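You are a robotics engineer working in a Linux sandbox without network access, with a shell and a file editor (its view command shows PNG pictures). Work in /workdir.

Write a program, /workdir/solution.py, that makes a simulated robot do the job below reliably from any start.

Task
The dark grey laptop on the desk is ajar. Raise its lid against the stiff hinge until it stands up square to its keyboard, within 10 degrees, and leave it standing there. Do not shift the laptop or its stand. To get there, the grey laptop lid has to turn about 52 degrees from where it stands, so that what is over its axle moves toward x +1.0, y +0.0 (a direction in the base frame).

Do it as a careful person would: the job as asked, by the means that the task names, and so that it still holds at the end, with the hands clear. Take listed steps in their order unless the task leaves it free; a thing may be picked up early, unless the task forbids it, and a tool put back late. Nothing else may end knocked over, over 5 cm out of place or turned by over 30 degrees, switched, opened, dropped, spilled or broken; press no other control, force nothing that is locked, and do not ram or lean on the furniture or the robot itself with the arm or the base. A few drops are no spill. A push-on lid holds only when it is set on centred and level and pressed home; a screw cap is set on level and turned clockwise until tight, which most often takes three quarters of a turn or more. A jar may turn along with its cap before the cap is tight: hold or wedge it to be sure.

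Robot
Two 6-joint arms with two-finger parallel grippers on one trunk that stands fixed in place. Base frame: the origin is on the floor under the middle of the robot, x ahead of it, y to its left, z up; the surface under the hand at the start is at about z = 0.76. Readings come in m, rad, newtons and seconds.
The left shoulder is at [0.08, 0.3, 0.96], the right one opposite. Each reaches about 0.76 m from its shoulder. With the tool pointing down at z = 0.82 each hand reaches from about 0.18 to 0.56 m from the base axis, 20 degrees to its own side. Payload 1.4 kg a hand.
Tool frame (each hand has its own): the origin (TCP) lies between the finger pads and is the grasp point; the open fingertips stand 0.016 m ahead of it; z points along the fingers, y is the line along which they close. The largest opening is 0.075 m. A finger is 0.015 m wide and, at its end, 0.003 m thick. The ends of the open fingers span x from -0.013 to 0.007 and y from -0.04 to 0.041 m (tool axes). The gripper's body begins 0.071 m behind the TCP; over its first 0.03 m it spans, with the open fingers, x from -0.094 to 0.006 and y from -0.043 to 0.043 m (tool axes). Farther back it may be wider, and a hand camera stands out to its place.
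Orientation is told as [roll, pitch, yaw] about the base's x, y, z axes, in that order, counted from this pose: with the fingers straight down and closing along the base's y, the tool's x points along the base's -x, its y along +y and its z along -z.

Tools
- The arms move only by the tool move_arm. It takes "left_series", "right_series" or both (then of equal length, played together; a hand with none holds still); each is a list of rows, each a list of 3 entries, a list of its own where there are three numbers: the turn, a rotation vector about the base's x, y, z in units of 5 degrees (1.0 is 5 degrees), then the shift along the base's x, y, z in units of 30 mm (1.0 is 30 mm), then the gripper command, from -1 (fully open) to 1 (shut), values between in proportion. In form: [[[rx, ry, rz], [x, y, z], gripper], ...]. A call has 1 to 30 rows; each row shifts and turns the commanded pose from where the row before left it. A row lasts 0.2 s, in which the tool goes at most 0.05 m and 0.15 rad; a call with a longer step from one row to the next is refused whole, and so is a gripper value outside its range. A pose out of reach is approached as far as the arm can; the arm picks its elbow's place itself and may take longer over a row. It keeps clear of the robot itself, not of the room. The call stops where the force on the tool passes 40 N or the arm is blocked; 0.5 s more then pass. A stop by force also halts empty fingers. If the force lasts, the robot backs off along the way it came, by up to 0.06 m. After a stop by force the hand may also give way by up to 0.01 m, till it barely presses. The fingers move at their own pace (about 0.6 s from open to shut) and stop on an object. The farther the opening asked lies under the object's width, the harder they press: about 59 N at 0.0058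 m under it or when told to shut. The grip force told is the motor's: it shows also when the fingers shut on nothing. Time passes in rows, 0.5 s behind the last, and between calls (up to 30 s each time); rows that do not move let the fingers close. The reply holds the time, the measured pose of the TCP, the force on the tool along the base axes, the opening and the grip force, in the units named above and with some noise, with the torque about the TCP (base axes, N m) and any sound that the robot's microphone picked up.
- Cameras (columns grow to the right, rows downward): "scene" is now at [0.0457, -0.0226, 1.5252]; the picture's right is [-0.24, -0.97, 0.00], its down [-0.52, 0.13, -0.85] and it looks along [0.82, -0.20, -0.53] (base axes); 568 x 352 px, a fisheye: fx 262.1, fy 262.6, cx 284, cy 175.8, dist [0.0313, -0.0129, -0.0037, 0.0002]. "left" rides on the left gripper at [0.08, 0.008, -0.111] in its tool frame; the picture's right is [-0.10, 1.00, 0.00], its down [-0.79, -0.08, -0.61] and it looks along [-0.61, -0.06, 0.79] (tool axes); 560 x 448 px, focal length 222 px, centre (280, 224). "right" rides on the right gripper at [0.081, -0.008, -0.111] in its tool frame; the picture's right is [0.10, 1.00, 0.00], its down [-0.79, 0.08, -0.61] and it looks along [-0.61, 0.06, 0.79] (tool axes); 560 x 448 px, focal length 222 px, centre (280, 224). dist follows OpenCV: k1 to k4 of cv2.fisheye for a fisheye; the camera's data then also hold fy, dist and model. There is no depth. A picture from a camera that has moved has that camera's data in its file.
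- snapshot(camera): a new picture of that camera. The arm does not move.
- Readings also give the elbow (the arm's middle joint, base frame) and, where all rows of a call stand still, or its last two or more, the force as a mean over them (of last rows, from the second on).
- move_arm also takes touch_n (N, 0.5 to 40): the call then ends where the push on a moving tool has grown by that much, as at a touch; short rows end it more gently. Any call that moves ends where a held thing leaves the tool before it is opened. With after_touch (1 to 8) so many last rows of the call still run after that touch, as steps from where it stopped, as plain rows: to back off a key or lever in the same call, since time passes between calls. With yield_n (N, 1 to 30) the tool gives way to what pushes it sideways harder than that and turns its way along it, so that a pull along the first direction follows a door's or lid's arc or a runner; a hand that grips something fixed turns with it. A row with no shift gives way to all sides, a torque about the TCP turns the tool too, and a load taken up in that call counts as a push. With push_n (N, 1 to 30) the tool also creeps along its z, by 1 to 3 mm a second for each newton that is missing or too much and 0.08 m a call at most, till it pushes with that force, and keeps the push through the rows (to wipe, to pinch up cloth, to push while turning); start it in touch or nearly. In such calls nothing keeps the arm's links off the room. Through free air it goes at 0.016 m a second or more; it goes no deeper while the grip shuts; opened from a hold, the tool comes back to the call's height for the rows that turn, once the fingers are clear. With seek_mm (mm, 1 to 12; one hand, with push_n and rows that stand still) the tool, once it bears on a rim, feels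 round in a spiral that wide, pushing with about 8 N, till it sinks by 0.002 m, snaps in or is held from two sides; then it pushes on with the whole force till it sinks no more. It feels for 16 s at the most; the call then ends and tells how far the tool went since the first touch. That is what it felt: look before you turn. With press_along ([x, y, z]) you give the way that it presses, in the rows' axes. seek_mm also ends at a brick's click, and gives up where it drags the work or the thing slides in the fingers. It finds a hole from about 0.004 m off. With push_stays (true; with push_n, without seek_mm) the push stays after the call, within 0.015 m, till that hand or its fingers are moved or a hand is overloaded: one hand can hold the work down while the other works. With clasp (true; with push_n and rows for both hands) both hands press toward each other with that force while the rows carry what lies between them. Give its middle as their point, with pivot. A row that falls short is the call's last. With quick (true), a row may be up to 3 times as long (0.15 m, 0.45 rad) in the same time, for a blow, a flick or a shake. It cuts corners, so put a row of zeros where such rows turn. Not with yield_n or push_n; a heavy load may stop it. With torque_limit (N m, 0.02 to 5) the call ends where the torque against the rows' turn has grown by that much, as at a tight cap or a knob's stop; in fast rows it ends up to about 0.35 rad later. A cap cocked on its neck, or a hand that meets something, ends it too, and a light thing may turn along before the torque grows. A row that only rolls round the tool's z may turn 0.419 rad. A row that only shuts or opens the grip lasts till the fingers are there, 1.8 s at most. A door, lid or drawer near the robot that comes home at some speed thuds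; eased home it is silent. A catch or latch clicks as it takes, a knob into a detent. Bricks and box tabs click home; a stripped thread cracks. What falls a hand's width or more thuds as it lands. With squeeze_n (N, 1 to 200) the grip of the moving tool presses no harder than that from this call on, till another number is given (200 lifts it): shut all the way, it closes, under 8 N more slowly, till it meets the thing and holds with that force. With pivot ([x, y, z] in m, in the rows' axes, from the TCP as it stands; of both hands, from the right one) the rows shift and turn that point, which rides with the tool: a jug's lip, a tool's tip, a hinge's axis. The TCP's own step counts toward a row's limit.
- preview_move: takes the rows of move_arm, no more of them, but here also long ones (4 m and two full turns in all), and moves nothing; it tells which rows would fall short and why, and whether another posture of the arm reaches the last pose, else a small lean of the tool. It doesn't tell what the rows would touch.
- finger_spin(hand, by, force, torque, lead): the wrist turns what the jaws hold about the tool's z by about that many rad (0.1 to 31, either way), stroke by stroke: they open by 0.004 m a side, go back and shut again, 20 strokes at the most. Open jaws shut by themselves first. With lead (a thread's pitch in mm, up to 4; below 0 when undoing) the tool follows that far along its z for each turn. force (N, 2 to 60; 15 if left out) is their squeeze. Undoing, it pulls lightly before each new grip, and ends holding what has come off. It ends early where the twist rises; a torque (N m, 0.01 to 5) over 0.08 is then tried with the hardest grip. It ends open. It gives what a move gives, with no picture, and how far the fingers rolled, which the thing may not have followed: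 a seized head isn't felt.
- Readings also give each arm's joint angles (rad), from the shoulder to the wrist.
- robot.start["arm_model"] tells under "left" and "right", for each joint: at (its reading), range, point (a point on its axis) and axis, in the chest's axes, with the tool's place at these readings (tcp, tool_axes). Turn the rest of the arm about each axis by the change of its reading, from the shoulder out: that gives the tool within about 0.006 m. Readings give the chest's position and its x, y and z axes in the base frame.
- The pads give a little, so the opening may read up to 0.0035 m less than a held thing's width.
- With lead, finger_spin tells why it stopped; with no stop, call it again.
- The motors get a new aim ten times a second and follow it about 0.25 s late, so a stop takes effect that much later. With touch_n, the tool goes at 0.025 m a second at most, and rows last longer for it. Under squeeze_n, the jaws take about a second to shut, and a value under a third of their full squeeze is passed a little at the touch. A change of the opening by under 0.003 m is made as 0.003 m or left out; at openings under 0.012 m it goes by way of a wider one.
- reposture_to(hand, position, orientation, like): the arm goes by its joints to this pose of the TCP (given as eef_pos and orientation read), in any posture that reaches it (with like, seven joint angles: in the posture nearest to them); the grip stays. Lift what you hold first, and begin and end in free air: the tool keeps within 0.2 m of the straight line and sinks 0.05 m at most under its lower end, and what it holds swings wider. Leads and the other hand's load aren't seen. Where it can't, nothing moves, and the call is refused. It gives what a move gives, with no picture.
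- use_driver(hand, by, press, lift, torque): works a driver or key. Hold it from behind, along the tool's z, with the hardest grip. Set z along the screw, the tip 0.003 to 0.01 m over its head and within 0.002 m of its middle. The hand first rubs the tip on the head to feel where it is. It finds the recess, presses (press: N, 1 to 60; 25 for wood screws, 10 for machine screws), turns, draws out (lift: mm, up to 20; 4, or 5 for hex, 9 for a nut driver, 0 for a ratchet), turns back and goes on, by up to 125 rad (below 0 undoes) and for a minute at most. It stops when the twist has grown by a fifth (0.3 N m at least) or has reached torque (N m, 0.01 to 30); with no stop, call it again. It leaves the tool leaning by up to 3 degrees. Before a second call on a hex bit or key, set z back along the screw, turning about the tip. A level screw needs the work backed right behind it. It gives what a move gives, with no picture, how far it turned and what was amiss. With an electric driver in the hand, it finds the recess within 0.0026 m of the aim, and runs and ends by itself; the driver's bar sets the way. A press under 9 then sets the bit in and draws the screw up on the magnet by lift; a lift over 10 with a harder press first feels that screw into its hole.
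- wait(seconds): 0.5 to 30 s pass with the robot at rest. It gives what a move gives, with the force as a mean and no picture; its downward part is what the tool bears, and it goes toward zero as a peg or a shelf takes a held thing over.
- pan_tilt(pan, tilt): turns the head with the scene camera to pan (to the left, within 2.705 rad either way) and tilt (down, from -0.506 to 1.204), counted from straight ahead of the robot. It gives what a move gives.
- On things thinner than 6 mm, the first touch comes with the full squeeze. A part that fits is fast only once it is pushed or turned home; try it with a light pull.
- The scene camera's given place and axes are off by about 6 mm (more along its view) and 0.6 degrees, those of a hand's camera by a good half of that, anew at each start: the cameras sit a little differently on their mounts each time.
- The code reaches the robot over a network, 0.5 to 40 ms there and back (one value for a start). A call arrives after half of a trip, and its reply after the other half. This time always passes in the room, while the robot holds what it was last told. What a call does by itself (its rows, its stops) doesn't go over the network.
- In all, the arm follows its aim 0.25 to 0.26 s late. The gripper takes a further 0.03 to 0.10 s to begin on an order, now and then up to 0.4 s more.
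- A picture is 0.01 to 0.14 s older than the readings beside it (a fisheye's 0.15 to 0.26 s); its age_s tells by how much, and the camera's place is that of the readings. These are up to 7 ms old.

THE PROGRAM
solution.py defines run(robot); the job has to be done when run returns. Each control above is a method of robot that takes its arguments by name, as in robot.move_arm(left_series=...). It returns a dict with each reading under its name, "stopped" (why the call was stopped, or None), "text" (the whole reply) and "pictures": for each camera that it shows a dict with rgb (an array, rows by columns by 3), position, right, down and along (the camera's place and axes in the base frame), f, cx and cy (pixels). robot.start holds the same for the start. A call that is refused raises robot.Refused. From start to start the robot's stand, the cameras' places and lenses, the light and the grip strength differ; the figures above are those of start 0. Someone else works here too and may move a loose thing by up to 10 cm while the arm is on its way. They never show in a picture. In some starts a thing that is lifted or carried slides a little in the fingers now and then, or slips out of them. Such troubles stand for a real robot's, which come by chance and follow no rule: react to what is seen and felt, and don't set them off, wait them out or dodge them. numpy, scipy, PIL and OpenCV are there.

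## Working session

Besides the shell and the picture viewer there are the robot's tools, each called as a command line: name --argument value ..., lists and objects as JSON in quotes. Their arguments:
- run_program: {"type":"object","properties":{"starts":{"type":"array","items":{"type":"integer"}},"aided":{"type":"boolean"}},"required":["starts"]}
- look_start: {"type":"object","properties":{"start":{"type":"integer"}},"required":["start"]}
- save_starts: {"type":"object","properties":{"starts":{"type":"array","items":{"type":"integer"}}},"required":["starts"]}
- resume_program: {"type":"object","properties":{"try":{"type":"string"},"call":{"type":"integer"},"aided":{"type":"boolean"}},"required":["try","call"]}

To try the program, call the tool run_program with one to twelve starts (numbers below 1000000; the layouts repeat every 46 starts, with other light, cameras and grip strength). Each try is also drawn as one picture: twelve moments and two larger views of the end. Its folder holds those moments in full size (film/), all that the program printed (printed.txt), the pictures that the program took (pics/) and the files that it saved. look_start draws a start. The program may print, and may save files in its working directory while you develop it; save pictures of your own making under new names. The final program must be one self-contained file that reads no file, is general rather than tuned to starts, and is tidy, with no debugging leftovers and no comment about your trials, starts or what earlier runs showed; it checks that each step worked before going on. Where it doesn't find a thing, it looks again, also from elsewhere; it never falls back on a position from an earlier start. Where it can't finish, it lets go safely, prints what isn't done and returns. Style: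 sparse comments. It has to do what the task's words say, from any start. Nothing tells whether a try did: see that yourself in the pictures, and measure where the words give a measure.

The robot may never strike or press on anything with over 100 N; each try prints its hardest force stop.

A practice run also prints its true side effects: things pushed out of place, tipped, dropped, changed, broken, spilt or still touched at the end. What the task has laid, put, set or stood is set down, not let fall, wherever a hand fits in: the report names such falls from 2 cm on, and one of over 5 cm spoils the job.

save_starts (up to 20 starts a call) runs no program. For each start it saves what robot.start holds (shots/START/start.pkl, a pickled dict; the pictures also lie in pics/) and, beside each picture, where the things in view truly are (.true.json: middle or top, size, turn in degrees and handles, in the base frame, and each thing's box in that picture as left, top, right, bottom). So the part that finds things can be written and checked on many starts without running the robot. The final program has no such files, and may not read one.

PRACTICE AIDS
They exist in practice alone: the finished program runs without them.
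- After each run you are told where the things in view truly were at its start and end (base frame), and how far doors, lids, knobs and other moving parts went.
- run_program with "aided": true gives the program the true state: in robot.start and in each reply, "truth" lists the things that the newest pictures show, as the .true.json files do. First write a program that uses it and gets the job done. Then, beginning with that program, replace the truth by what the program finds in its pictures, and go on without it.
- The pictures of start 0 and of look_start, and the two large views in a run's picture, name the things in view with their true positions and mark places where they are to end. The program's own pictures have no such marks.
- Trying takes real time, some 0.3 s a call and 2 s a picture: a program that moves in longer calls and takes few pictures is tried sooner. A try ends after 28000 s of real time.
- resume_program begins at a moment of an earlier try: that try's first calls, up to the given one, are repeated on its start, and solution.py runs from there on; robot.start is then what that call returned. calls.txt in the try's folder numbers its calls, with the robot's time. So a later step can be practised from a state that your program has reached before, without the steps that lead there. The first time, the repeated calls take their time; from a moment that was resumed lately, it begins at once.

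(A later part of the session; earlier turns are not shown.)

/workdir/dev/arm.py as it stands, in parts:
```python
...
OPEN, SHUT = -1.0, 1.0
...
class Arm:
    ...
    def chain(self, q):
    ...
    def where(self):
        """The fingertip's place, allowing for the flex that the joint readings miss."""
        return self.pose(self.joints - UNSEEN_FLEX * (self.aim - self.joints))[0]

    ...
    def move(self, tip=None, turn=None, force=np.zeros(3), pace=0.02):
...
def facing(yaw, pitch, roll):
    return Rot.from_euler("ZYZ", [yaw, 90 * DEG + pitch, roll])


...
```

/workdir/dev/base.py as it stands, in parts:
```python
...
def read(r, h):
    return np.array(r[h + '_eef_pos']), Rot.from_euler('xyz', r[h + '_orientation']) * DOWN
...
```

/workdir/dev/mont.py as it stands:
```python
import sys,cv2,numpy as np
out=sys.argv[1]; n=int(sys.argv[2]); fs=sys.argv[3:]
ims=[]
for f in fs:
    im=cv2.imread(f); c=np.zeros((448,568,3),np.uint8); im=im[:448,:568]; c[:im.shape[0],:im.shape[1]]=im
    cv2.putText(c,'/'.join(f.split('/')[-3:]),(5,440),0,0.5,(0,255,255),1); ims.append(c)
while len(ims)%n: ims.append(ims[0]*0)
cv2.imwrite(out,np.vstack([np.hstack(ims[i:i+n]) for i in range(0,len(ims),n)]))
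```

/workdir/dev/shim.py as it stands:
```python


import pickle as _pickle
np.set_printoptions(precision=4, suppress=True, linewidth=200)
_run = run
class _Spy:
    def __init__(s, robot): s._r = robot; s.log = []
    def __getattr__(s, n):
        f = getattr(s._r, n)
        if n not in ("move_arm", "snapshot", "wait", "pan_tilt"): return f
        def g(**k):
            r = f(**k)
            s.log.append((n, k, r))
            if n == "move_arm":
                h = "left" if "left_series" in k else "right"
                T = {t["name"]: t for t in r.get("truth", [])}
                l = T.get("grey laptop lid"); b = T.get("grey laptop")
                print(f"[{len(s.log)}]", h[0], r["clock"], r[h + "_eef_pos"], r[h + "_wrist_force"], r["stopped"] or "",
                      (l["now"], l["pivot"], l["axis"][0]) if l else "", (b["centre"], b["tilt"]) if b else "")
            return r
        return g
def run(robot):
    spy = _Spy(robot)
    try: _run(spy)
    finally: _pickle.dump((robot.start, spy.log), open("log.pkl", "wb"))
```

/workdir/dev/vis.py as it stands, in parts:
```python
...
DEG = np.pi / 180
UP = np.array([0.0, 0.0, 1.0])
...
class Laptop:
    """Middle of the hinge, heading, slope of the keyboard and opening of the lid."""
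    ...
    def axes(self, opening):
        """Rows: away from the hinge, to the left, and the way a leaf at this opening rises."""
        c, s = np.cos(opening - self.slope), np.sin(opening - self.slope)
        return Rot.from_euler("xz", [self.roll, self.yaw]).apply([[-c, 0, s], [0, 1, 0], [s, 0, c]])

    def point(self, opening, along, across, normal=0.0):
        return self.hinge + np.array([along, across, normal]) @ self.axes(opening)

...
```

```bash
cd /workdir && cat dev/post.py dev/lag.py; ls runs/012_start2 runs/012_start2/pics; cat runs/012_start2/printed.txt | cut -c1-200
```

```text
import sys,pickle,types,numpy as np
exec(open('/workdir/dev/vis_old.py').read()+open('/workdir/dev/ctl_old.py').read())
np.set_printoptions(precision=3,suppress=True,linewidth=200)
S=pickle.load(open('/workdir/shots/1/start.pkl','rb'))
R=types.SimpleNamespace(start=S)
A={h:Arm(R,h) for h in('left','right')}
print(A['left'].joint_points,A['left'].limits.T, A['left'].home_tcp)
def cloud(arm,q,w):
    tcp,turn,axes,pts=arm.chain(q); P=[]
    for s in(-1,1):
        for t in np.linspace(0,1,8):
            for x in np.linspace(-0.013-0.05*t,0.007,3):
                for y in (0,0.003+0.028*t): P.append((x,s*(w/2+y),0.016-0.087*t,0))
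    for x in np.linspace(-.094,.006,6):
        for y in np.linspace(-.048,.048,6):
            for z in(-.071,-.086,-.101): P.append((x,y,z,0))
    for z in np.linspace(-.11,-.17,5): P.append((-.044,0,z,.035))
    P.append((.08,0,-.111,.025)); P.append((.04,0,-.125,.012))
    P=np.array(P); W=np.c_[tcp+turn.apply(P[:,:3]),P[:,3]]
    ex=[np.r_[pts[4]+k*axes[4],.035] for k in(-.06,-.03,0,.03,.06)]+[np.r_[pts[3],.045]]+[np.r_[p,.035] for p in np.linspace(pts[2],pts[3],6)]
    return np.vstack([W,ex])
def boxdist(C,L,axes,box):
    l=(C[:,:3]-L.hinge)@axes.T; d=np.maximum(np.maximum(box[:,0]-l,l-box[:,1]),0); return (np.linalg.norm(d,axis=1)-C[:,3]).min()
def dist(a,b): return (np.linalg.norm(a[:,None,:3]-b[None,:,:3],axis=2)-a[:,None,3]-b[None,:,3]).min()
if __name__=='__main__':
  for y in(-0.059,-0.009):
    L=Laptop(.811,y,.87,-.03,23*DEG,38*DEG); h,l=A['left'],A['right']
    h.tip=np.array([0,0,.016]); l.tip=np.array([0,l.side*.0375,.016])
    LC={}
    for o in(38,50,60,75,90):
        ql=l.solve(L.point(o*DEG,.183,-.02),facing(15*DEG,-(3+.15*(o-38))*DEG,90*DEG),l.home); LC[o]=cloud(l,ql,.075)
    print('y',y,ql)
    for roll in(90,-90):
      for yaw in(22,33):
        for p in(24,35,45,55,60,65):
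            try:q=h.solve(L.point(0,.16,.08),facing(-yaw*DEG,p*DEG,roll*DEG),h.home)
            except Trouble: print(roll,yaw,p,'no');continue
            J=h.jacobian(q)[2]; C=cloud(h,q,0)
            print(roll,yaw,p,q.round(2),'err %.3f'%np.linalg.norm(h.pose(q)[0]-L.point(0,.16,.08)),'Pmax %.1f'%(0.32/np.abs(J/STIFFNESS).max()),'lid',np.array([boxdist(C,L,L.axes(o*DEG),LID_BOX) for o in(38,50,60)]),'hand',np.array([dist(C,c) for c in LC.values()]))
import sys,pickle,types,glob,numpy as np
exec(open('/workdir/dev/vis.py').read()+open('/workdir/dev/arm.py').read())
np.set_printoptions(precision=3,suppress=True,linewidth=200)
for d in sys.argv[1:]:
    try:S,L=pickle.load(open(d+'/log.pkl','rb'))
    except Exception as e: print(d,e); continue
    R=types.SimpleNamespace(start=S)
    for h in('left','right'):
        a=Arm(R,h); p,t=a.chain(a.home)[:2]; best=(0,); prev=None
        for n,k,r in L:
            if n!='move_arm' or h+'_series' not in k or 'push_n' in k: continue
            for w,s,g in k[h+'_series']: p=p+np.array(s)*.03; t=Rot.from_rotvec(np.array(w)*5*DEG)*t
            if r['stopped']:
                m,mt=a.chain(a.joints)[:2]; print(d,h,'BLOCK vs prev pose lag %.3f rot %.3f'%(np.linalg.norm(p-m),(t*mt.inv()).magnitude()),p-m,'prev',prev,r['stopped'][:50])
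                a.reading=r; p,t=a.chain(a.joints)[:2]; continue
            a.reading=r; m,mt=a.chain(a.joints)[:2]
            prev=(round(float(np.linalg.norm(p-m)),3),round(float((t*mt.inv()).magnitude()),3),round(float(np.linalg.norm(r[h+'_wrist_force'])),1))
            best=max(best,prev)
        print(d,h,'max ok',best)
runs/012_start2:
calls.txt
film
film.png
log.pkl
pics
printed.txt
solution.py

runs/012_start2/pics:
000_left.json
000_left.png
000_right.json
000_right.png
000_scene.json
000_scene.png
003_scene.json
003_scene.png
009_left.json
009_left.png
010_right.json
010_right.png
020_right.json
020_right.png
043_right.json
043_right.png
044_scene.json
044_scene.png
054_scene.json
054_scene.png
[4] l 3.8 [0.3963, 0.2991, 0.9628] [-1.2, 0.1, -2.2]  (38.0, [0.811, -0.009, 0.87], 0.03) 
[5] r 5.4 [0.3961, -0.2983, 0.9607] [-2.1, 0.4, -3.1]  (38.0, [0.811, -0.009, 0.87], 0.03) 
[6] l 10.3 [0.5721, 0.1683, 0.9183] [-6.9, 0.7, 1.4]  (38.0, [0.811, -0.009, 0.87], 0.03) ([0.738, -0.007, 0.827], 23)
[7] r 14.4 [0.5099, -0.0515, 0.9571] [-3.5, -2.4, 3.6]  (38.0, [0.811, -0.009, 0.87], 0.03) ([0.738, -0.007, 0.827], 23)
[10] l 15.9 [0.6129, 0.1312, 0.8458] [-5.5, 1.5, 1.7]  (38.0, [0.811, -0.009, 0.87], 0.03) ([0.738, -0.007, 0.827], 23)
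[11] l 17.7 [0.6606, 0.089, 0.8435] [-7.6, 3.0, 3.0]  (38.0, [0.811, -0.009, 0.87], 0.03) ([0.738, -0.007, 0.827], 23)
hover [ 0.0002 -0.0014  0.0135]
[12] l 19.2 [0.6555, 0.0921, 0.8178] [-3.4, 1.5, 2.8]  (37.9, [0.81, -0.009, 0.87], 0.04) ([0.738, -0.007, 0.827], 23)
touch [-0.0045  0.0023 -0.0112]
[13] l 21.3 [0.6431, 0.088, 0.8032] [-4.3, 1.1, 17.6]  (37.9, [0.81, -0.009, 0.87], 0.04) ([0.738, -0.007, 0.827], 23)
press [-0.0143 -0.0045 -0.0181] 15.46607873581169 [-0.003   0.1382  0.0731  0.3473  0.0619  0.0635]
[14] r 22.6 [0.5687, -0.0141, 0.9484] [-4.4, -2.6, 3.5]  (37.8, [0.81, -0.009, 0.87], 0.04) ([0.738, -0.007, 0.827], 23)
[15] r 24.2 [0.6187, -0.0119, 0.9488] [-3.9, -0.1, 0.0]  (37.8, [0.81, -0.009, 0.87], 0.04) ([0.738, -0.007, 0.827], 23)
hover [-0.001   0.0001 -0.0185]
[16] r 25.8 [0.6195, -0.0118, 0.9586] [1.4, 0.8, -5.9]  (37.8, [0.81, -0.009, 0.87], 0.04) ([0.738, -0.007, 0.827], 23)
touch [-0.001   0.0003 -0.0117]
[18] r 26.7 [0.6186, -0.011, 0.9577] [-3.1, -1.0, 1.2]  (37.8, [0.81, -0.009, 0.87], 0.04) ([0.738, -0.007, 0.827], 23)
  push 4.0 r 0.1802 angle 37.9 effort 4.6
[19] r 27.4 [0.6193, -0.012, 0.9595] [1.2, 0.5, -5.7]  (37.8, [0.81, -0.009, 0.87], 0.04) ([0.738, -0.007, 0.827], 23)
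  push 4.8 r 0.1797 angle 38.0 effort 5.5
[20] r 28.1 [0.6186, -0.0109, 0.9596] [-2.2, -1.4, -4.2]  (37.9, [0.81, -0.009, 0.87], 0.04) ([0.738, -0.007, 0.827], 23)
  push 5.6 r 0.1801 angle 37.8 effort 6.3
[21] r 28.8 [0.6187, -0.0111, 0.9602] [-0.4, -0.1, -6.5]  (37.9, [0.81, -0.009, 0.87], 0.04) ([0.738, -0.007, 0.827], 23)
  push 6.4 r 0.1801 angle 37.8 effort 7.0
[22] r 29.5 [0.6193, -0.0117, 0.961] [1.3, 1.0, -8.6]  (37.9, [0.81, -0.009, 0.87], 0.04) ([0.738, -0.007, 0.827], 23)
  push 7.2 r 0.1798 angle 37.9 effort 7.9
[23] r 30.2 [0.6194, -0.0121, 0.9619] [-1.9, -0.9, -8.6]  (37.9, [0.81, -0.009, 0.87], 0.04) ([0.738, -0.007, 0.827], 23)
  push 8.0 r 0.1794 angle 38.0 effort 8.7
[24] r 31.0 [0.6198, -0.0128, 0.9622] [-2.8, -1.3, -8.2]  (37.9, [0.81, -0.009, 0.87], 0.04) ([0.738, -0.007, 0.827], 23)
  push 8.8 r 0.1793 angle 38.0 effort 9.5
[25] r 31.7 [0.6191, -0.0117, 0.9632] [1.2, 0.3, -13.2]  (38.0, [0.81, -0.009, 0.87], 0.04) ([0.738, -0.007, 0.827], 23)
  push 9.6 r 0.1803 angle 38.2 effort 10.3
[26] r 32.4 [0.6191, -0.0117, 0.9636] [1.8, 0.4, -13.2]  (38.0, [0.81, -0.009, 0.87], 0.04) ([0.738, -0.007, 0.827], 23)
  push 10.4 r 0.1803 angle 38.1 effort 11.1
[27] r 33.1 [0.6193, -0.0119, 0.9641] [1.0, 0.9, -12.9]  (38.0, [0.81, -0.009, 0.87], 0.04) ([0.738, -0.007, 0.827], 23)
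  push 11.2 r 0.1802 angle 38.0 effort 11.9
[28] r 33.8 [0.6193, -0.0118, 0.9643] [-2.6, -1.9, -11.0]  (38.1, [0.81, -0.009, 0.87], 0.04) ([0.738, -0.007, 0.827], 23)
  push 12.0 r 0.1803 angle 38.0 effort 12.6
[29] r 34.5 [0.6191, -0.0117, 0.9654] [2.9, 1.2, -13.9]  (38.1, [0.81, -0.009, 0.87], 0.04) ([0.738, -0.007, 0.827], 23)
  push 12.8 r 0.1804 angle 38.4 effort 13.4
[30] r 35.3 [0.6194, -0.0121, 0.9652] [-2.6, -2.0, -12.1]  (38.2, [0.81, -0.009, 0.87], 0.04) ([0.738, -0.007, 0.827], 23)
  push 13.6 r 0.1801 angle 37.9 effort 14.2
[31] r 36.0 [0.6192, -0.0118, 0.9665] [2.8, 1.1, -16.6]  (38.2, [0.81, -0.009, 0.87], 0.04) ([0.738, -0.007, 0.827], 23)
  push 14.4 r 0.1803 angle 38.1 effort 15.1
[32] r 36.7 [0.6195, -0.0124, 0.9664] [-1.4, -1.5, -15.4]  (38.3, [0.81, -0.009, 0.87], 0.04) ([0.738, -0.007, 0.827], 23)
  push 15.2 r 0.1798 angle 38.0 effort 15.9
[33] r 37.4 [0.6195, -0.0123, 0.9669] [1.2, 0.1, -17.3]  (38.4, [0.81, -0.009, 0.87], 0.04) ([0.738, -0.007, 0.827], 23)
  push 16.0 r 0.1798 angle 38.0 effort 16.7
[34] r 38.1 [0.6202, -0.013, 0.9689] [1.9, 1.0, -20.0]  (38.9, [0.81, -0.009, 0.87], 0.04) ([0.738, -0.007, 0.827], 23)
  push 16.8 r 0.1799 angle 38.6 effort 17.5
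N0 17.515042087058244
[35] r 39.9 [0.6299, -0.0167, 1.0067] [-1.3, 0.5, -16.7]  (51.6, [0.81, -0.009, 0.87], 0.04) ([0.738, -0.007, 0.827], 23)
  goal 48 r 0.1831 angle 51.0 effort 16.6 hold [-0.0143 -0.0045 -0.0181]
[36] r 41.6 [0.6053, -0.0431, 1.2058] [-1.5, 0.3, 0.6]  (58.6, [0.823, -0.009, 0.87], 0.03) ([0.751, -0.007, 0.827], 23)
  goal 56 r 0.3538 angle 84.3 effort 8.3 hold [-0.0143 -0.0045 -0.0181]
[39] r 44.5 [0.6368, -0.0251, 1.1927] [-3.0, -0.5, -3.0]  (58.5, [0.823, -0.009, 0.87], 0.03) ([0.751, -0.007, 0.827], 23)
[40] r 46.2 [0.6332, -0.0184, 1.1413] [-4.8, -2.5, 0.7]  (58.5, [0.823, -0.009, 0.87], 0.03) ([0.751, -0.007, 0.827], 23)
[41] r 50.0 [0.4994, -0.2749, 1.0109] [3.3, 0.6, 1.3]  (58.4, [0.823, -0.009, 0.87], 0.03) ([0.751, -0.007, 0.827], 23)
[42] l 52.4 [0.6445, 0.0843, 0.8104] [2.4, 0.0, -1.4]  (58.3, [0.823, -0.009, 0.87], 0.03) ([0.751, -0.007, 0.827], 23)
[43] l 53.5 [0.659, 0.0909, 0.8452] [0.0, -0.5, -2.3]  (58.3, [0.823, -0.009, 0.87], 0.03) ([0.751, -0.007, 0.827], 23)
[44] l 55.5 [0.5733, 0.1689, 0.9141] [6.3, -2.5, -2.2]  (58.3, [0.823, -0.009, 0.87], 0.03) ([0.751, -0.007, 0.827], 23)
[45] l 57.7 [0.4901, 0.2508, 1.0081] [3.0, -0.9, -0.3]  (58.3, [0.823, -0.009, 0.87], 0.03) ([0.751, -0.007, 0.827], 23)
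```

View /workdir/start0/pics/000_scene.png

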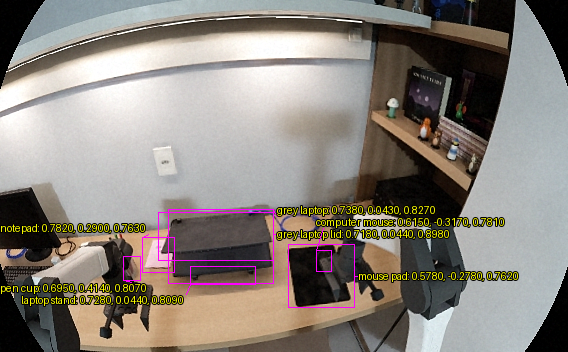

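```bash
cd /workdir && cat > dev/exp6.py <<'EOF'


DROOP=0.014
def run(robot):
    left, right = Arm(robot, "left"), Arm(robot, "right")
    robot.pan_tilt(pan=0.0, tilt=0.72)
    robot.wait(seconds=0.5)
    r = robot.snapshot(camera="scene")
    T=[t for t in r["truth"] if t["name"]=="grey laptop lid"][0]
    print([t for t in r["truth"] if "stand" in t["name"]])
    laptop=Laptop(*T["pivot"],-1.8*DEG,23*DEG,38*DEG)
    lifter, holder = (left, right) if laptop.y > 0 else (right, left)
    roll = holder.side * 90 * DEG
    holder.tip, holder.grip = np.array([0, 0, 0.016]), SHUT
    hold_turn = facing(laptop.yaw - holder.side * 5 * DEG, 30 * DEG, roll)
    back = -hold_turn.apply([0, 0, 1])
    holder.move(holder.where() + 0.08 * UP)
    for lat in (0.10,0.085,0.115,0.06):
        hold_at = laptop.point(0.0, 0.175, holder.side * lat) + DROOP * UP
        holder.move(hold_at + 0.07 * back * [1, 1, 0] + 0.025*UP,hold_turn)
        holder.move(hold_at + 0.012*UP, pace=0.012)
        holder.move(hold_at, force=-4*UP, pace=0.003)
        robot.snapshot(camera=holder.hand)
        out=[]
        for al in np.arange(0.177,0.235,0.002):
            holder.move(laptop.point(0.0, al, holder.side * lat) + DROOP * UP, force=-4*UP)
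            p=laptop.axes(0)@(holder.where()-DROOP*UP-laptop.hinge)*1e3
            out.append("%.1f/%.0f/%.1f/%.0f"%(*p,holder.reading[holder.hand+"_wrist_force"][0]))
            if p[2]<-22: break
        print("lat",lat," ".join(out))
        holder.move()
        holder.move(holder.where()+[-0.02,0,0.03])
EOF
sed -i 's/            if n == "move_arm":/            if n == "move_arm" and (VERBOSE or r["stopped"]):/; s/^_run = run/_run = run\nVERBOSE = globals().get("VERBOSE", False)/' dev/shim.py
cat dev/vis.py dev/arm.py dev/exp6.py dev/shim.py > solution.py; python -c "import mujoco" ; nproc
```

```text
2
```

run_program --starts '[1]' --aided true

```text
start 1: the program ran to its end; ended at 121 s after 144 calls; force stops 0; side effects: none; picture: runs/015_start1/film.png
truly, at the start (base frame, m): grey laptop lid middle [0.718, -0.056, 0.898], turned to 38.0 degrees (shut 0.0, open 100.0); mouse pad middle [0.578, -0.378, 0.762], turned -98.0 degrees; computer mouse middle [0.615, -0.417, 0.781], turned -100.0 degrees; fineliner pen middle [0.666, 0.314, 0.844], turned 179.0 degrees; fineliner pen middle [0.671, 0.298, 0.841], turned -145.0 degrees; fineliner pen middle [0.671, 0.332, 0.847], turned 143.0 degrees; fineliner pen middle [0.685, 0.286, 0.85], turned -109.0 degrees; pen cup middle [0.695, 0.314, 0.807], turned -90.0 degrees; fineliner pen middle [0.719, 0.331, 0.844], turned 35.0 degrees; fineliner pen middle [0.725, 0.314, 0.847], turned -1.0 degrees; headset middle [0.731, 0.53, 0.781], turned -80.0 degrees; grey laptop power key middle [0.792, -0.211, 0.86], slid to -0.0 (shut 0.0, open 0.002); notepad middle [0.782, 0.19, 0.763], turned -96.0 degrees; grey laptop middle [0.738, -0.057, 0.827], turned -92.0 degrees; laptop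 stand middle [0.728, -0.056, 0.809], turned -92.0 degrees; round speaker middle [0.805, 0.385, 0.78], turned -90.0 degrees
truly, at the end (base frame, m): grey laptop lid middle [0.705, -0.055, 0.893], turned to 35.4 degrees (shut 0.0, open 100.0); laptop stand middle [0.716, -0.055, 0.809], turned -89.0 degrees; grey laptop middle [0.726, -0.055, 0.827], turned -89.0 degrees; mouse pad middle [0.578, -0.378, 0.762], turned -98.0 degrees; laptop charging plug middle [0.81, 0.095, 0.882], turned -89.0 degrees; computer mouse middle [0.615, -0.417, 0.781], turned -100.0 degrees; notepad middle [0.782, 0.19, 0.763], turned -96.0 degrees; fineliner pen middle [0.685, 0.286, 0.85], turned -109.0 degrees; fineliner pen middle [0.671, 0.298, 0.841], turned -145.0 degrees; fineliner pen middle [0.666, 0.314, 0.844], turned 179.0 degrees; pen cup middle [0.695, 0.314, 0.807], turned -90.0 degrees; fineliner pen middle [0.671, 0.332, 0.847], turned 143.0 degrees; fineliner pen middle [0.725, 0.314, 0.847], turned -1.0 degrees; fineliner pen middle [0.719, 0.331, 0.844], turned 35.0 degrees; round speaker middle [0.805, 0.385, 0.78], turned -90.0 degrees
truly, parts that move: grey laptop lid turns from 0 (shut) to 100 (open) degrees: 38 at the start, 35.4 to 38 on the way, 35.4 at the end; grey laptop power key slides from 0 (shut) to 2 (open) mm: -0 at the start, -0 to -0 on the way, -0 at the end
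[{'name': 'laptop stand', 'centre': [0.728, -0.056, 0.809], 'size': [0.222, 0.208, 0.098], 'yaw': -92.0, 'tilt': 0, 'foot_top_z': [0.76, 0.858]}]
lat 0.1 181.5/99/-1.9/1 181.5/99/-2.0/4 182.2/97/-1.4/4 183.2/98/-1.5/4 184.8/97/-1.3/4 187.0/98/-0.8/5 188.0/99/-1.1/4 189.5/99/-0.4/5 191.9/99/-2.0/4 193.1/98/-1.0/5 194.9/99/-0.7/5 195.9/98/-0.7/8 196.1/98/-0.2/7 196.8/99/0.2/7 197.8/99/1.0/6 199.0/99/1.4/8 200.7/102/2.3/10 208.0/102/0.8/4 234.2/108/-15.6/1 237.1/107/-16.4/0 239.8/107/-17.7/4 239.2/107/-17.4/2 239.4/107/-17.5/3 239.8/107/-17.0/3 241.2/106/-16.5/3 241.8/106/-16.2/4 242.6/106/-14.9/7 243.2/106/-15.7/4 244.1/105/-15.1/4
lat 0.085 178.8/84/-0.3/5 178.5/83/0.9/4 180.9/84/-0.1/4 182.5/83/0.4/3 184.3/83/0.0/5 185.0/84/0.3/6 186.6/83/0.8/4 187.6/84/1.0/7 190.5/84/0.9/4 192.1/84/0.4/3 193.7/84/0.6/5 196.7/85/0.4/4 197.9/85/0.1/5 199.1/85/0.5/8 199.2/85/0.5/7 199.4/85/1.9/8 201.2/85/1.9/8 202.1/85/2.5/6 202.3/85/2.4/9 202.8/87/3.4/7 205.0/88/3.7/7 205.1/90/4.6/7 205.4/91/5.3/6 207.1/91/5.9/8 209.7/91/5.5/8 209.7/92/7.1/8 212.5/92/6.8/7 213.0/91/7.7/8 215.0/90/9.0/10
lat 0.115 175.4/115/5.0/2 174.3/113/6.8/6 174.4/113/6.8/4 177.0/114/6.2/5 178.4/113/6.6/5 179.9/113/6.3/5 181.1/113/6.4/4 182.3/114/6.1/4 182.9/113/6.3/4 187.9/114/5.9/5 189.3/115/7.0/5 190.3/115/7.0/7 192.4/115/6.4/4 194.3/114/6.3/4 196.0/115/6.2/3 198.1/115/6.9/4 200.9/115/6.3/4 203.0/115/6.4/4 203.3/114/6.8/4 203.9/115/6.5/4 207.6/114/6.6/5 208.3/115/6.8/4 211.1/114/6.8/4 213.2/116/6.6/4 215.1/115/6.1/4 238.3/121/-7.8/0 244.5/122/-10.4/3 248.1/123/-12.3/0 249.1/123/-12.3/3
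lat 0.06 176.3/60/5.0/5 176.2/60/5.0/2 175.4/60/5.5/7 176.5/59/5.5/4 177.1/58/6.6/7 178.1/59/6.5/5 181.2/59/6.1/3 181.7/60/6.3/4 184.0/59/6.0/5 187.9/60/5.7/5 189.0/60/6.5/5 191.1/60/5.9/6 192.2/60/5.7/5 194.4/59/6.1/4 195.4/60/6.1/7 197.2/60/5.5/5 199.8/59/6.4/5 201.6/60/5.7/4 203.3/60/6.2/6 204.2/61/6.3/4 207.5/60/6.4/4 209.6/61/5.6/6 211.8/60/6.7/5 220.3/63/1.7/4 241.0/69/-14.2/0 243.2/68/-14.4/2 243.5/68/-14.7/3 243.7/68/-14.5/4 244.2/69/-14.7/4
```

View /workdir/runs/015_start1/film.png

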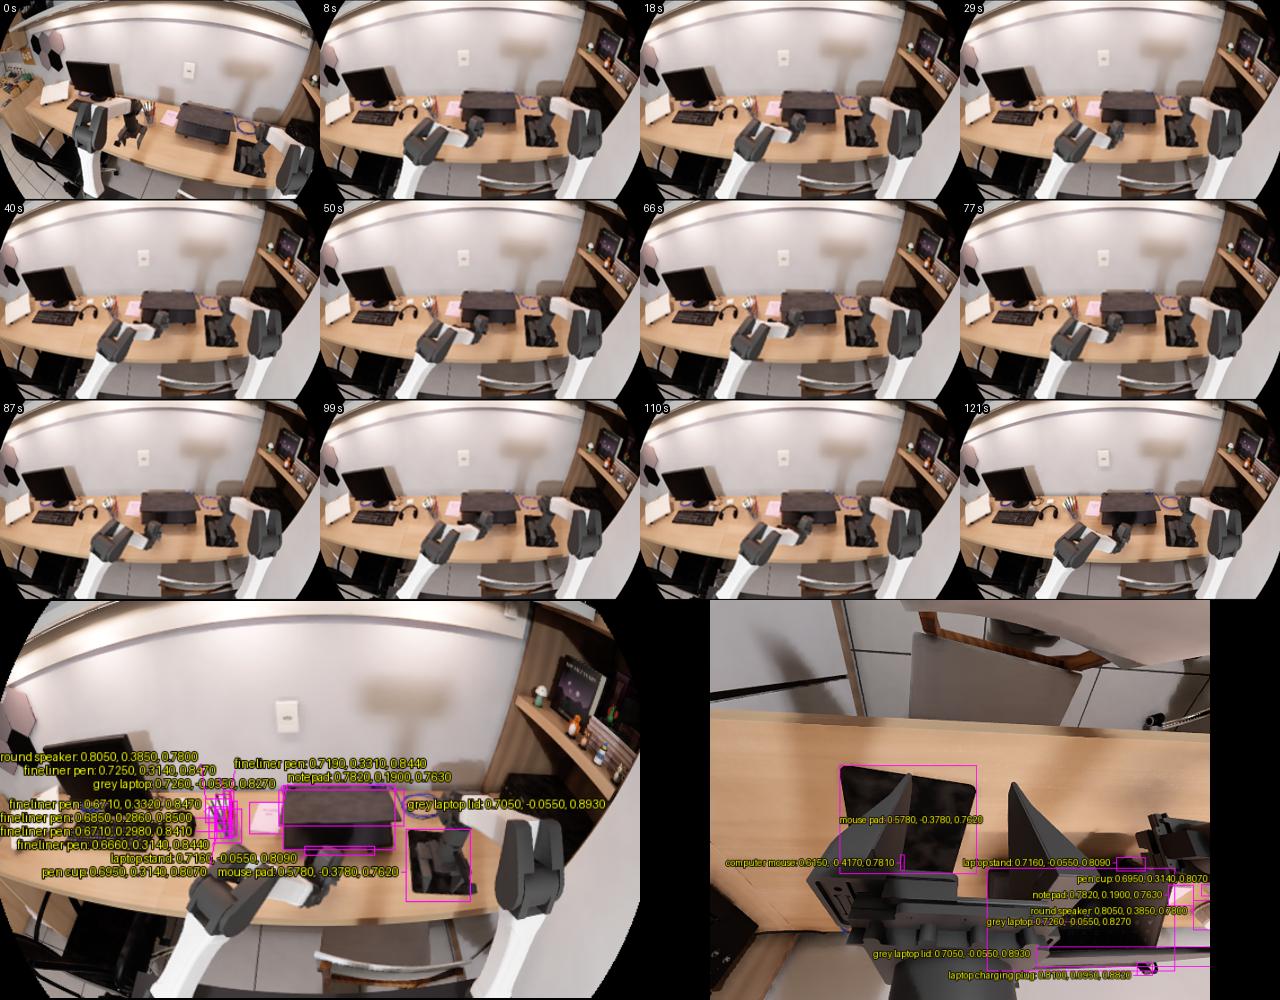

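```bash
cd /workdir && cat > dev/exp7.py <<'EOF'


def run(robot):
    left, right = Arm(robot, "left"), Arm(robot, "right")
    for arm in (left, right):
        arm.move(arm.where() + 0.1 * UP)
    left.grip=SHUT
    right.move(np.array([0.42,-0.13,1.0]), facing(-10*DEG,0,-90*DEG))
    left.move(np.array([0.50,0.0,1.0]), facing(-55*DEG,0,90*DEG))
    robot.snapshot(camera="right")
    left.move(np.array([0.50,0.0,1.03]), facing(-55*DEG,0,0))
    robot.snapshot(camera="right")
    left.move(np.array([0.58,0.10,1.03]), facing(-10*DEG,0,0))
    right.move(np.array([0.53,-0.02,1.0]), facing(45*DEG,0,-90*DEG))
    robot.snapshot(camera="right")
    left.move(np.array([0.58,0.12,1.0]), facing(-10*DEG,0,90*DEG))
    robot.snapshot(camera="right")
EOF
cat dev/vis.py dev/arm.py dev/exp7.py dev/shim.py > solution.py; grep -l push_n runs/*/solution.py; grep -h "push_n" runs/00*/solution.py | head
```

```text
runs/013_start1/solution.py
```

run_program --starts '[1]' --aided true

```text
start 1: the program ran to its end; ended at 24 s after 12 calls; force stops 0; side effects: none; picture: runs/016_start1/film.png
truly, at the start (base frame, m): grey laptop lid middle [0.718, -0.056, 0.898], turned to 38.0 degrees (shut 0.0, open 100.0); mouse pad middle [0.578, -0.378, 0.762], turned -98.0 degrees; computer mouse middle [0.615, -0.417, 0.781], turned -100.0 degrees; fineliner pen middle [0.666, 0.314, 0.844], turned 179.0 degrees; fineliner pen middle [0.671, 0.298, 0.841], turned -145.0 degrees; fineliner pen middle [0.671, 0.332, 0.847], turned 143.0 degrees; fineliner pen middle [0.685, 0.286, 0.85], turned -109.0 degrees; pen cup middle [0.695, 0.314, 0.807], turned -90.0 degrees; fineliner pen middle [0.719, 0.331, 0.844], turned 35.0 degrees; fineliner pen middle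 [0.725, 0.314, 0.847], turned -1.0 degrees; headset middle [0.731, 0.53, 0.781], turned -80.0 degrees; grey laptop power key middle [0.792, -0.211, 0.86], slid to -0.0 (shut 0.0, open 0.002); notepad middle [0.782, 0.19, 0.763], turned -96.0 degrees; grey laptop middle [0.738, -0.057, 0.827], turned -92.0 degrees; laptop stand middle [0.728, -0.056, 0.809], turned -92.0 degrees; round speaker middle [0.805, 0.385, 0.78], turned -90.0 degrees
truly, at the end (base frame, m): grey laptop lid middle [0.718, -0.056, 0.898], turned to 38.0 degrees (shut 0.0, open 100.0); fineliner pen middle [0.685, 0.286, 0.85], turned -109.0 degrees; fineliner pen middle [0.671, 0.298, 0.841], turned -145.0 degrees; fineliner pen middle [0.703, 0.287, 0.841], turned -73.0 degrees; grey laptop middle [0.738, -0.057, 0.827], turned -92.0 degrees; fineliner pen middle [0.666, 0.314, 0.844], turned 179.0 degrees; fineliner pen middle [0.719, 0.296, 0.85], turned -37.0 degrees; laptop charging plug middle [0.831, 0.088, 0.882], turned -92.0 degrees; fineliner pen middle [0.671, 0.332, 0.847], turned 143.0 degrees; fineliner pen middle [0.725, 0.314, 0.847], turned -1.0 degrees; laptop stand middle [0.728, -0.056, 0.809], turned -92.0 degrees; fineliner pen middle [0.686, 0.343, 0.85], turned 107.0 degrees; fineliner pen middle [0.719, 0.331, 0.844], turned 35.0 degrees; pen cup middle [0.695, 0.314, 0.807], turned -90.0 degrees; notepad middle [0.782, 0.19, 0.763], turned -96.0 degrees; grey laptop power key middle [0.792, -0.211, 0.86], slid to -0.0 (shut 0.0, open 0.002)
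truly, parts that move: grey laptop lid turns from 0 (shut) to 100 (open) degrees: 38 at the start, 38 to 38 on the way, 38 at the end; grey laptop power key slides from 0 (shut) to 2 (open) mm: -0 at the start, -0 to -0 on the way, -0 at the end
```

```bash
cd /workdir && ls runs/016_start1/pics/*right.png && python dev/mont.py /tmp/m.png 2 $(ls runs/016_start1/pics/*right.png | tail -4); grep -B6 -A6 push_n runs/013_start1/solution.py | cut -c1-220; tail -12 runs/013_start1/printed.txt | cut -c1-260
```

```text
runs/016_start1/pics/000_right.png
runs/016_start1/pics/007_right.png
runs/016_start1/pics/009_right.png
runs/016_start1/pics/013_right.png
runs/016_start1/pics/016_right.png
    lifter.move(lift_at, force=3*n, pace=0.004)
    for f in (0,1,2,3,4,5,6,7,8):
        lifter.move(lift_at, force=5*n+[0,f*lifter.side,0]); rep(f"ldrag{f}",lifter,lift_at)
    lifter.move(lifter.where() - 0.02*UP)
    lifter.move(lift_at + [-0.08, 0, -0.02])
    z=[[[0,0,0],[0,0,0],1]]
    r=robot.move_arm(**{holder.hand+"_series":z*15},push_n=25,press_along=[0,0,-1],push_stays=True); print(r["text"])
    lifter.move(lift_at + [-0.12, 0, -0.02],pace=0.005)
    r=robot.move_arm(**{holder.hand+"_series":z*15},push_n=25,press_along=[0,0,-1],push_stays=True); print(r["text"])
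    lifter.move(lift_at + [-0.08, 0, -0.02],pace=0.005)
    r=robot.move_arm(**{holder.hand+"_series":z*15},push_n=30,press_along=[0,0,-1],push_stays=True); print(r["text"])
    lifter.move(lift_at + [-0.12, 0, -0.02],pace=0.005)
    print(robot.wait(seconds=2)["text"])


import pickle as _pickle
np.set_printoptions(precision=4, suppress=True, linewidth=200)
right_orientation: [1.595, -0.002, -1.335]
right_wrist_force: [2.3, 0.7, -3.0]
right_mean force: [2.43, 0.42, -3.02]
right_ft_torque: [0.02, 0.07, 0.02]
right_grip_width: 0.0751
right_gripper_force: 0.0
right_joint angles: [0.476, 0.665, 0.0, 2.395, -1.513, 1.812, 1.564]
right_elbow: [0.222, -0.2158, 1.168]
chest position: [-0.0002, -0.0001, 0.96]
chest axes: [[1.0, 0.0, 0.0003], [0.0, 1.0, 0.0], [-0.0003, 0.0, 1.0]]
head pan, tilt: [-0.002, 0.723]
stops so far: 1
```

View /tmp/m.png

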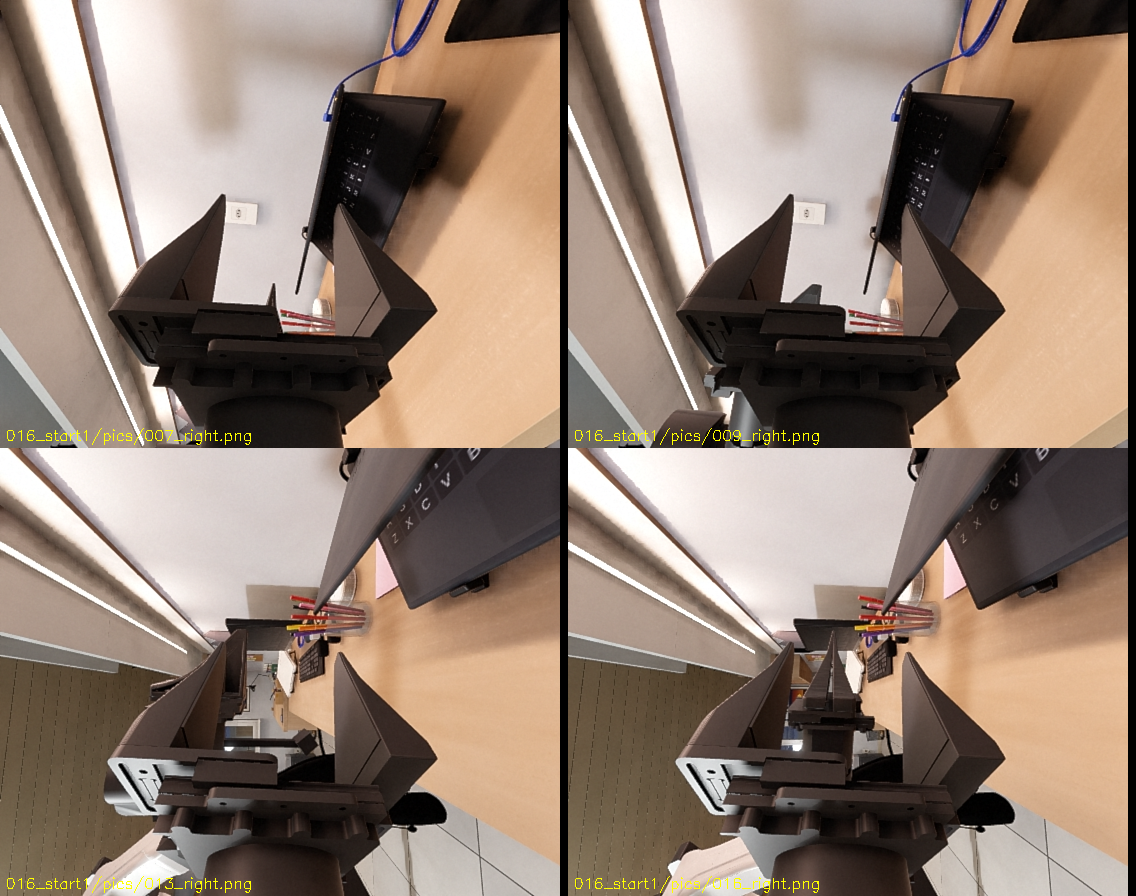

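```bash
cd /workdir && cat > /tmp/z.py <<'EOF'
import sys,pickle,types,numpy as np
exec(open('/workdir/dev/vis.py').read()+open('/workdir/dev/arm.py').read())
S,L=pickle.load(open('runs/016_start1/log.pkl','rb'))
pics=[r['pictures']['right'] for n,k,r in L if n=='snapshot']
a=Arm(types.SimpleNamespace(start=S),'right'); a.reading=[r for n,k,r in L if n=='move_arm'][-1]
tcp,turn=a.chain(a.joints)[:2]; p=pics[-1]
o=turn.inv().apply(p['position']-tcp)
def bp(u,v,ax,val):
    d=turn.inv().apply(np.array(p['right'])*(u-p['cx'])/p['f']+np.array(p['down'])*(v-p['cy'])/p['f']+p['along'])
    return ((o+d*(val-o[ax])/d[ax])*1e3).round(1)
print(o)
for n,u,v in(('tip',339,203),('root top inner',388,303),('bottom',334,290),('Ltip',224,195),('Lroot',165,297)): print(n,bp(u,v,1,.0375 if u>280 else -.0375))
for n,u,v in(('tip out',345,206),('mid out',400,265),('root out',438,310),('Lout',125,280),('Lout',108,309)): print(n,bp(u,v,0,.005))
ims=[cv2.resize(np.ascontiguousarray(p['rgb'][170:340,130:450,::-1]),None,fx=3.5,fy=3.5,interpolation=cv2.INTER_CUBIC) for p in pics[-1:]]
cv2.imwrite('/tmp/m.png',(255*(np.vstack(ims)/255)**0.7).astype(np.uint8))
EOF
python /tmp/z.py
```

```text
[ 0.08081707 -0.00609031 -0.1099855 ]
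tip [11.3 37.5  6.5]
root top inner [ 16.8  37.5 -66.3]
bottom [-28.7  37.5 -28.3]
Ltip [ -2.  -37.5  26.4]
Lroot [ 13.7 -37.5 -66.8]
tip out [ 5.  44.8 13.9]
mid out [  5.   60.3 -36.5]
root out [  5.   65.8 -60.1]
Lout [  5.  -59.4 -54.7]
Lout [  5.  -58.5 -67. ]
```

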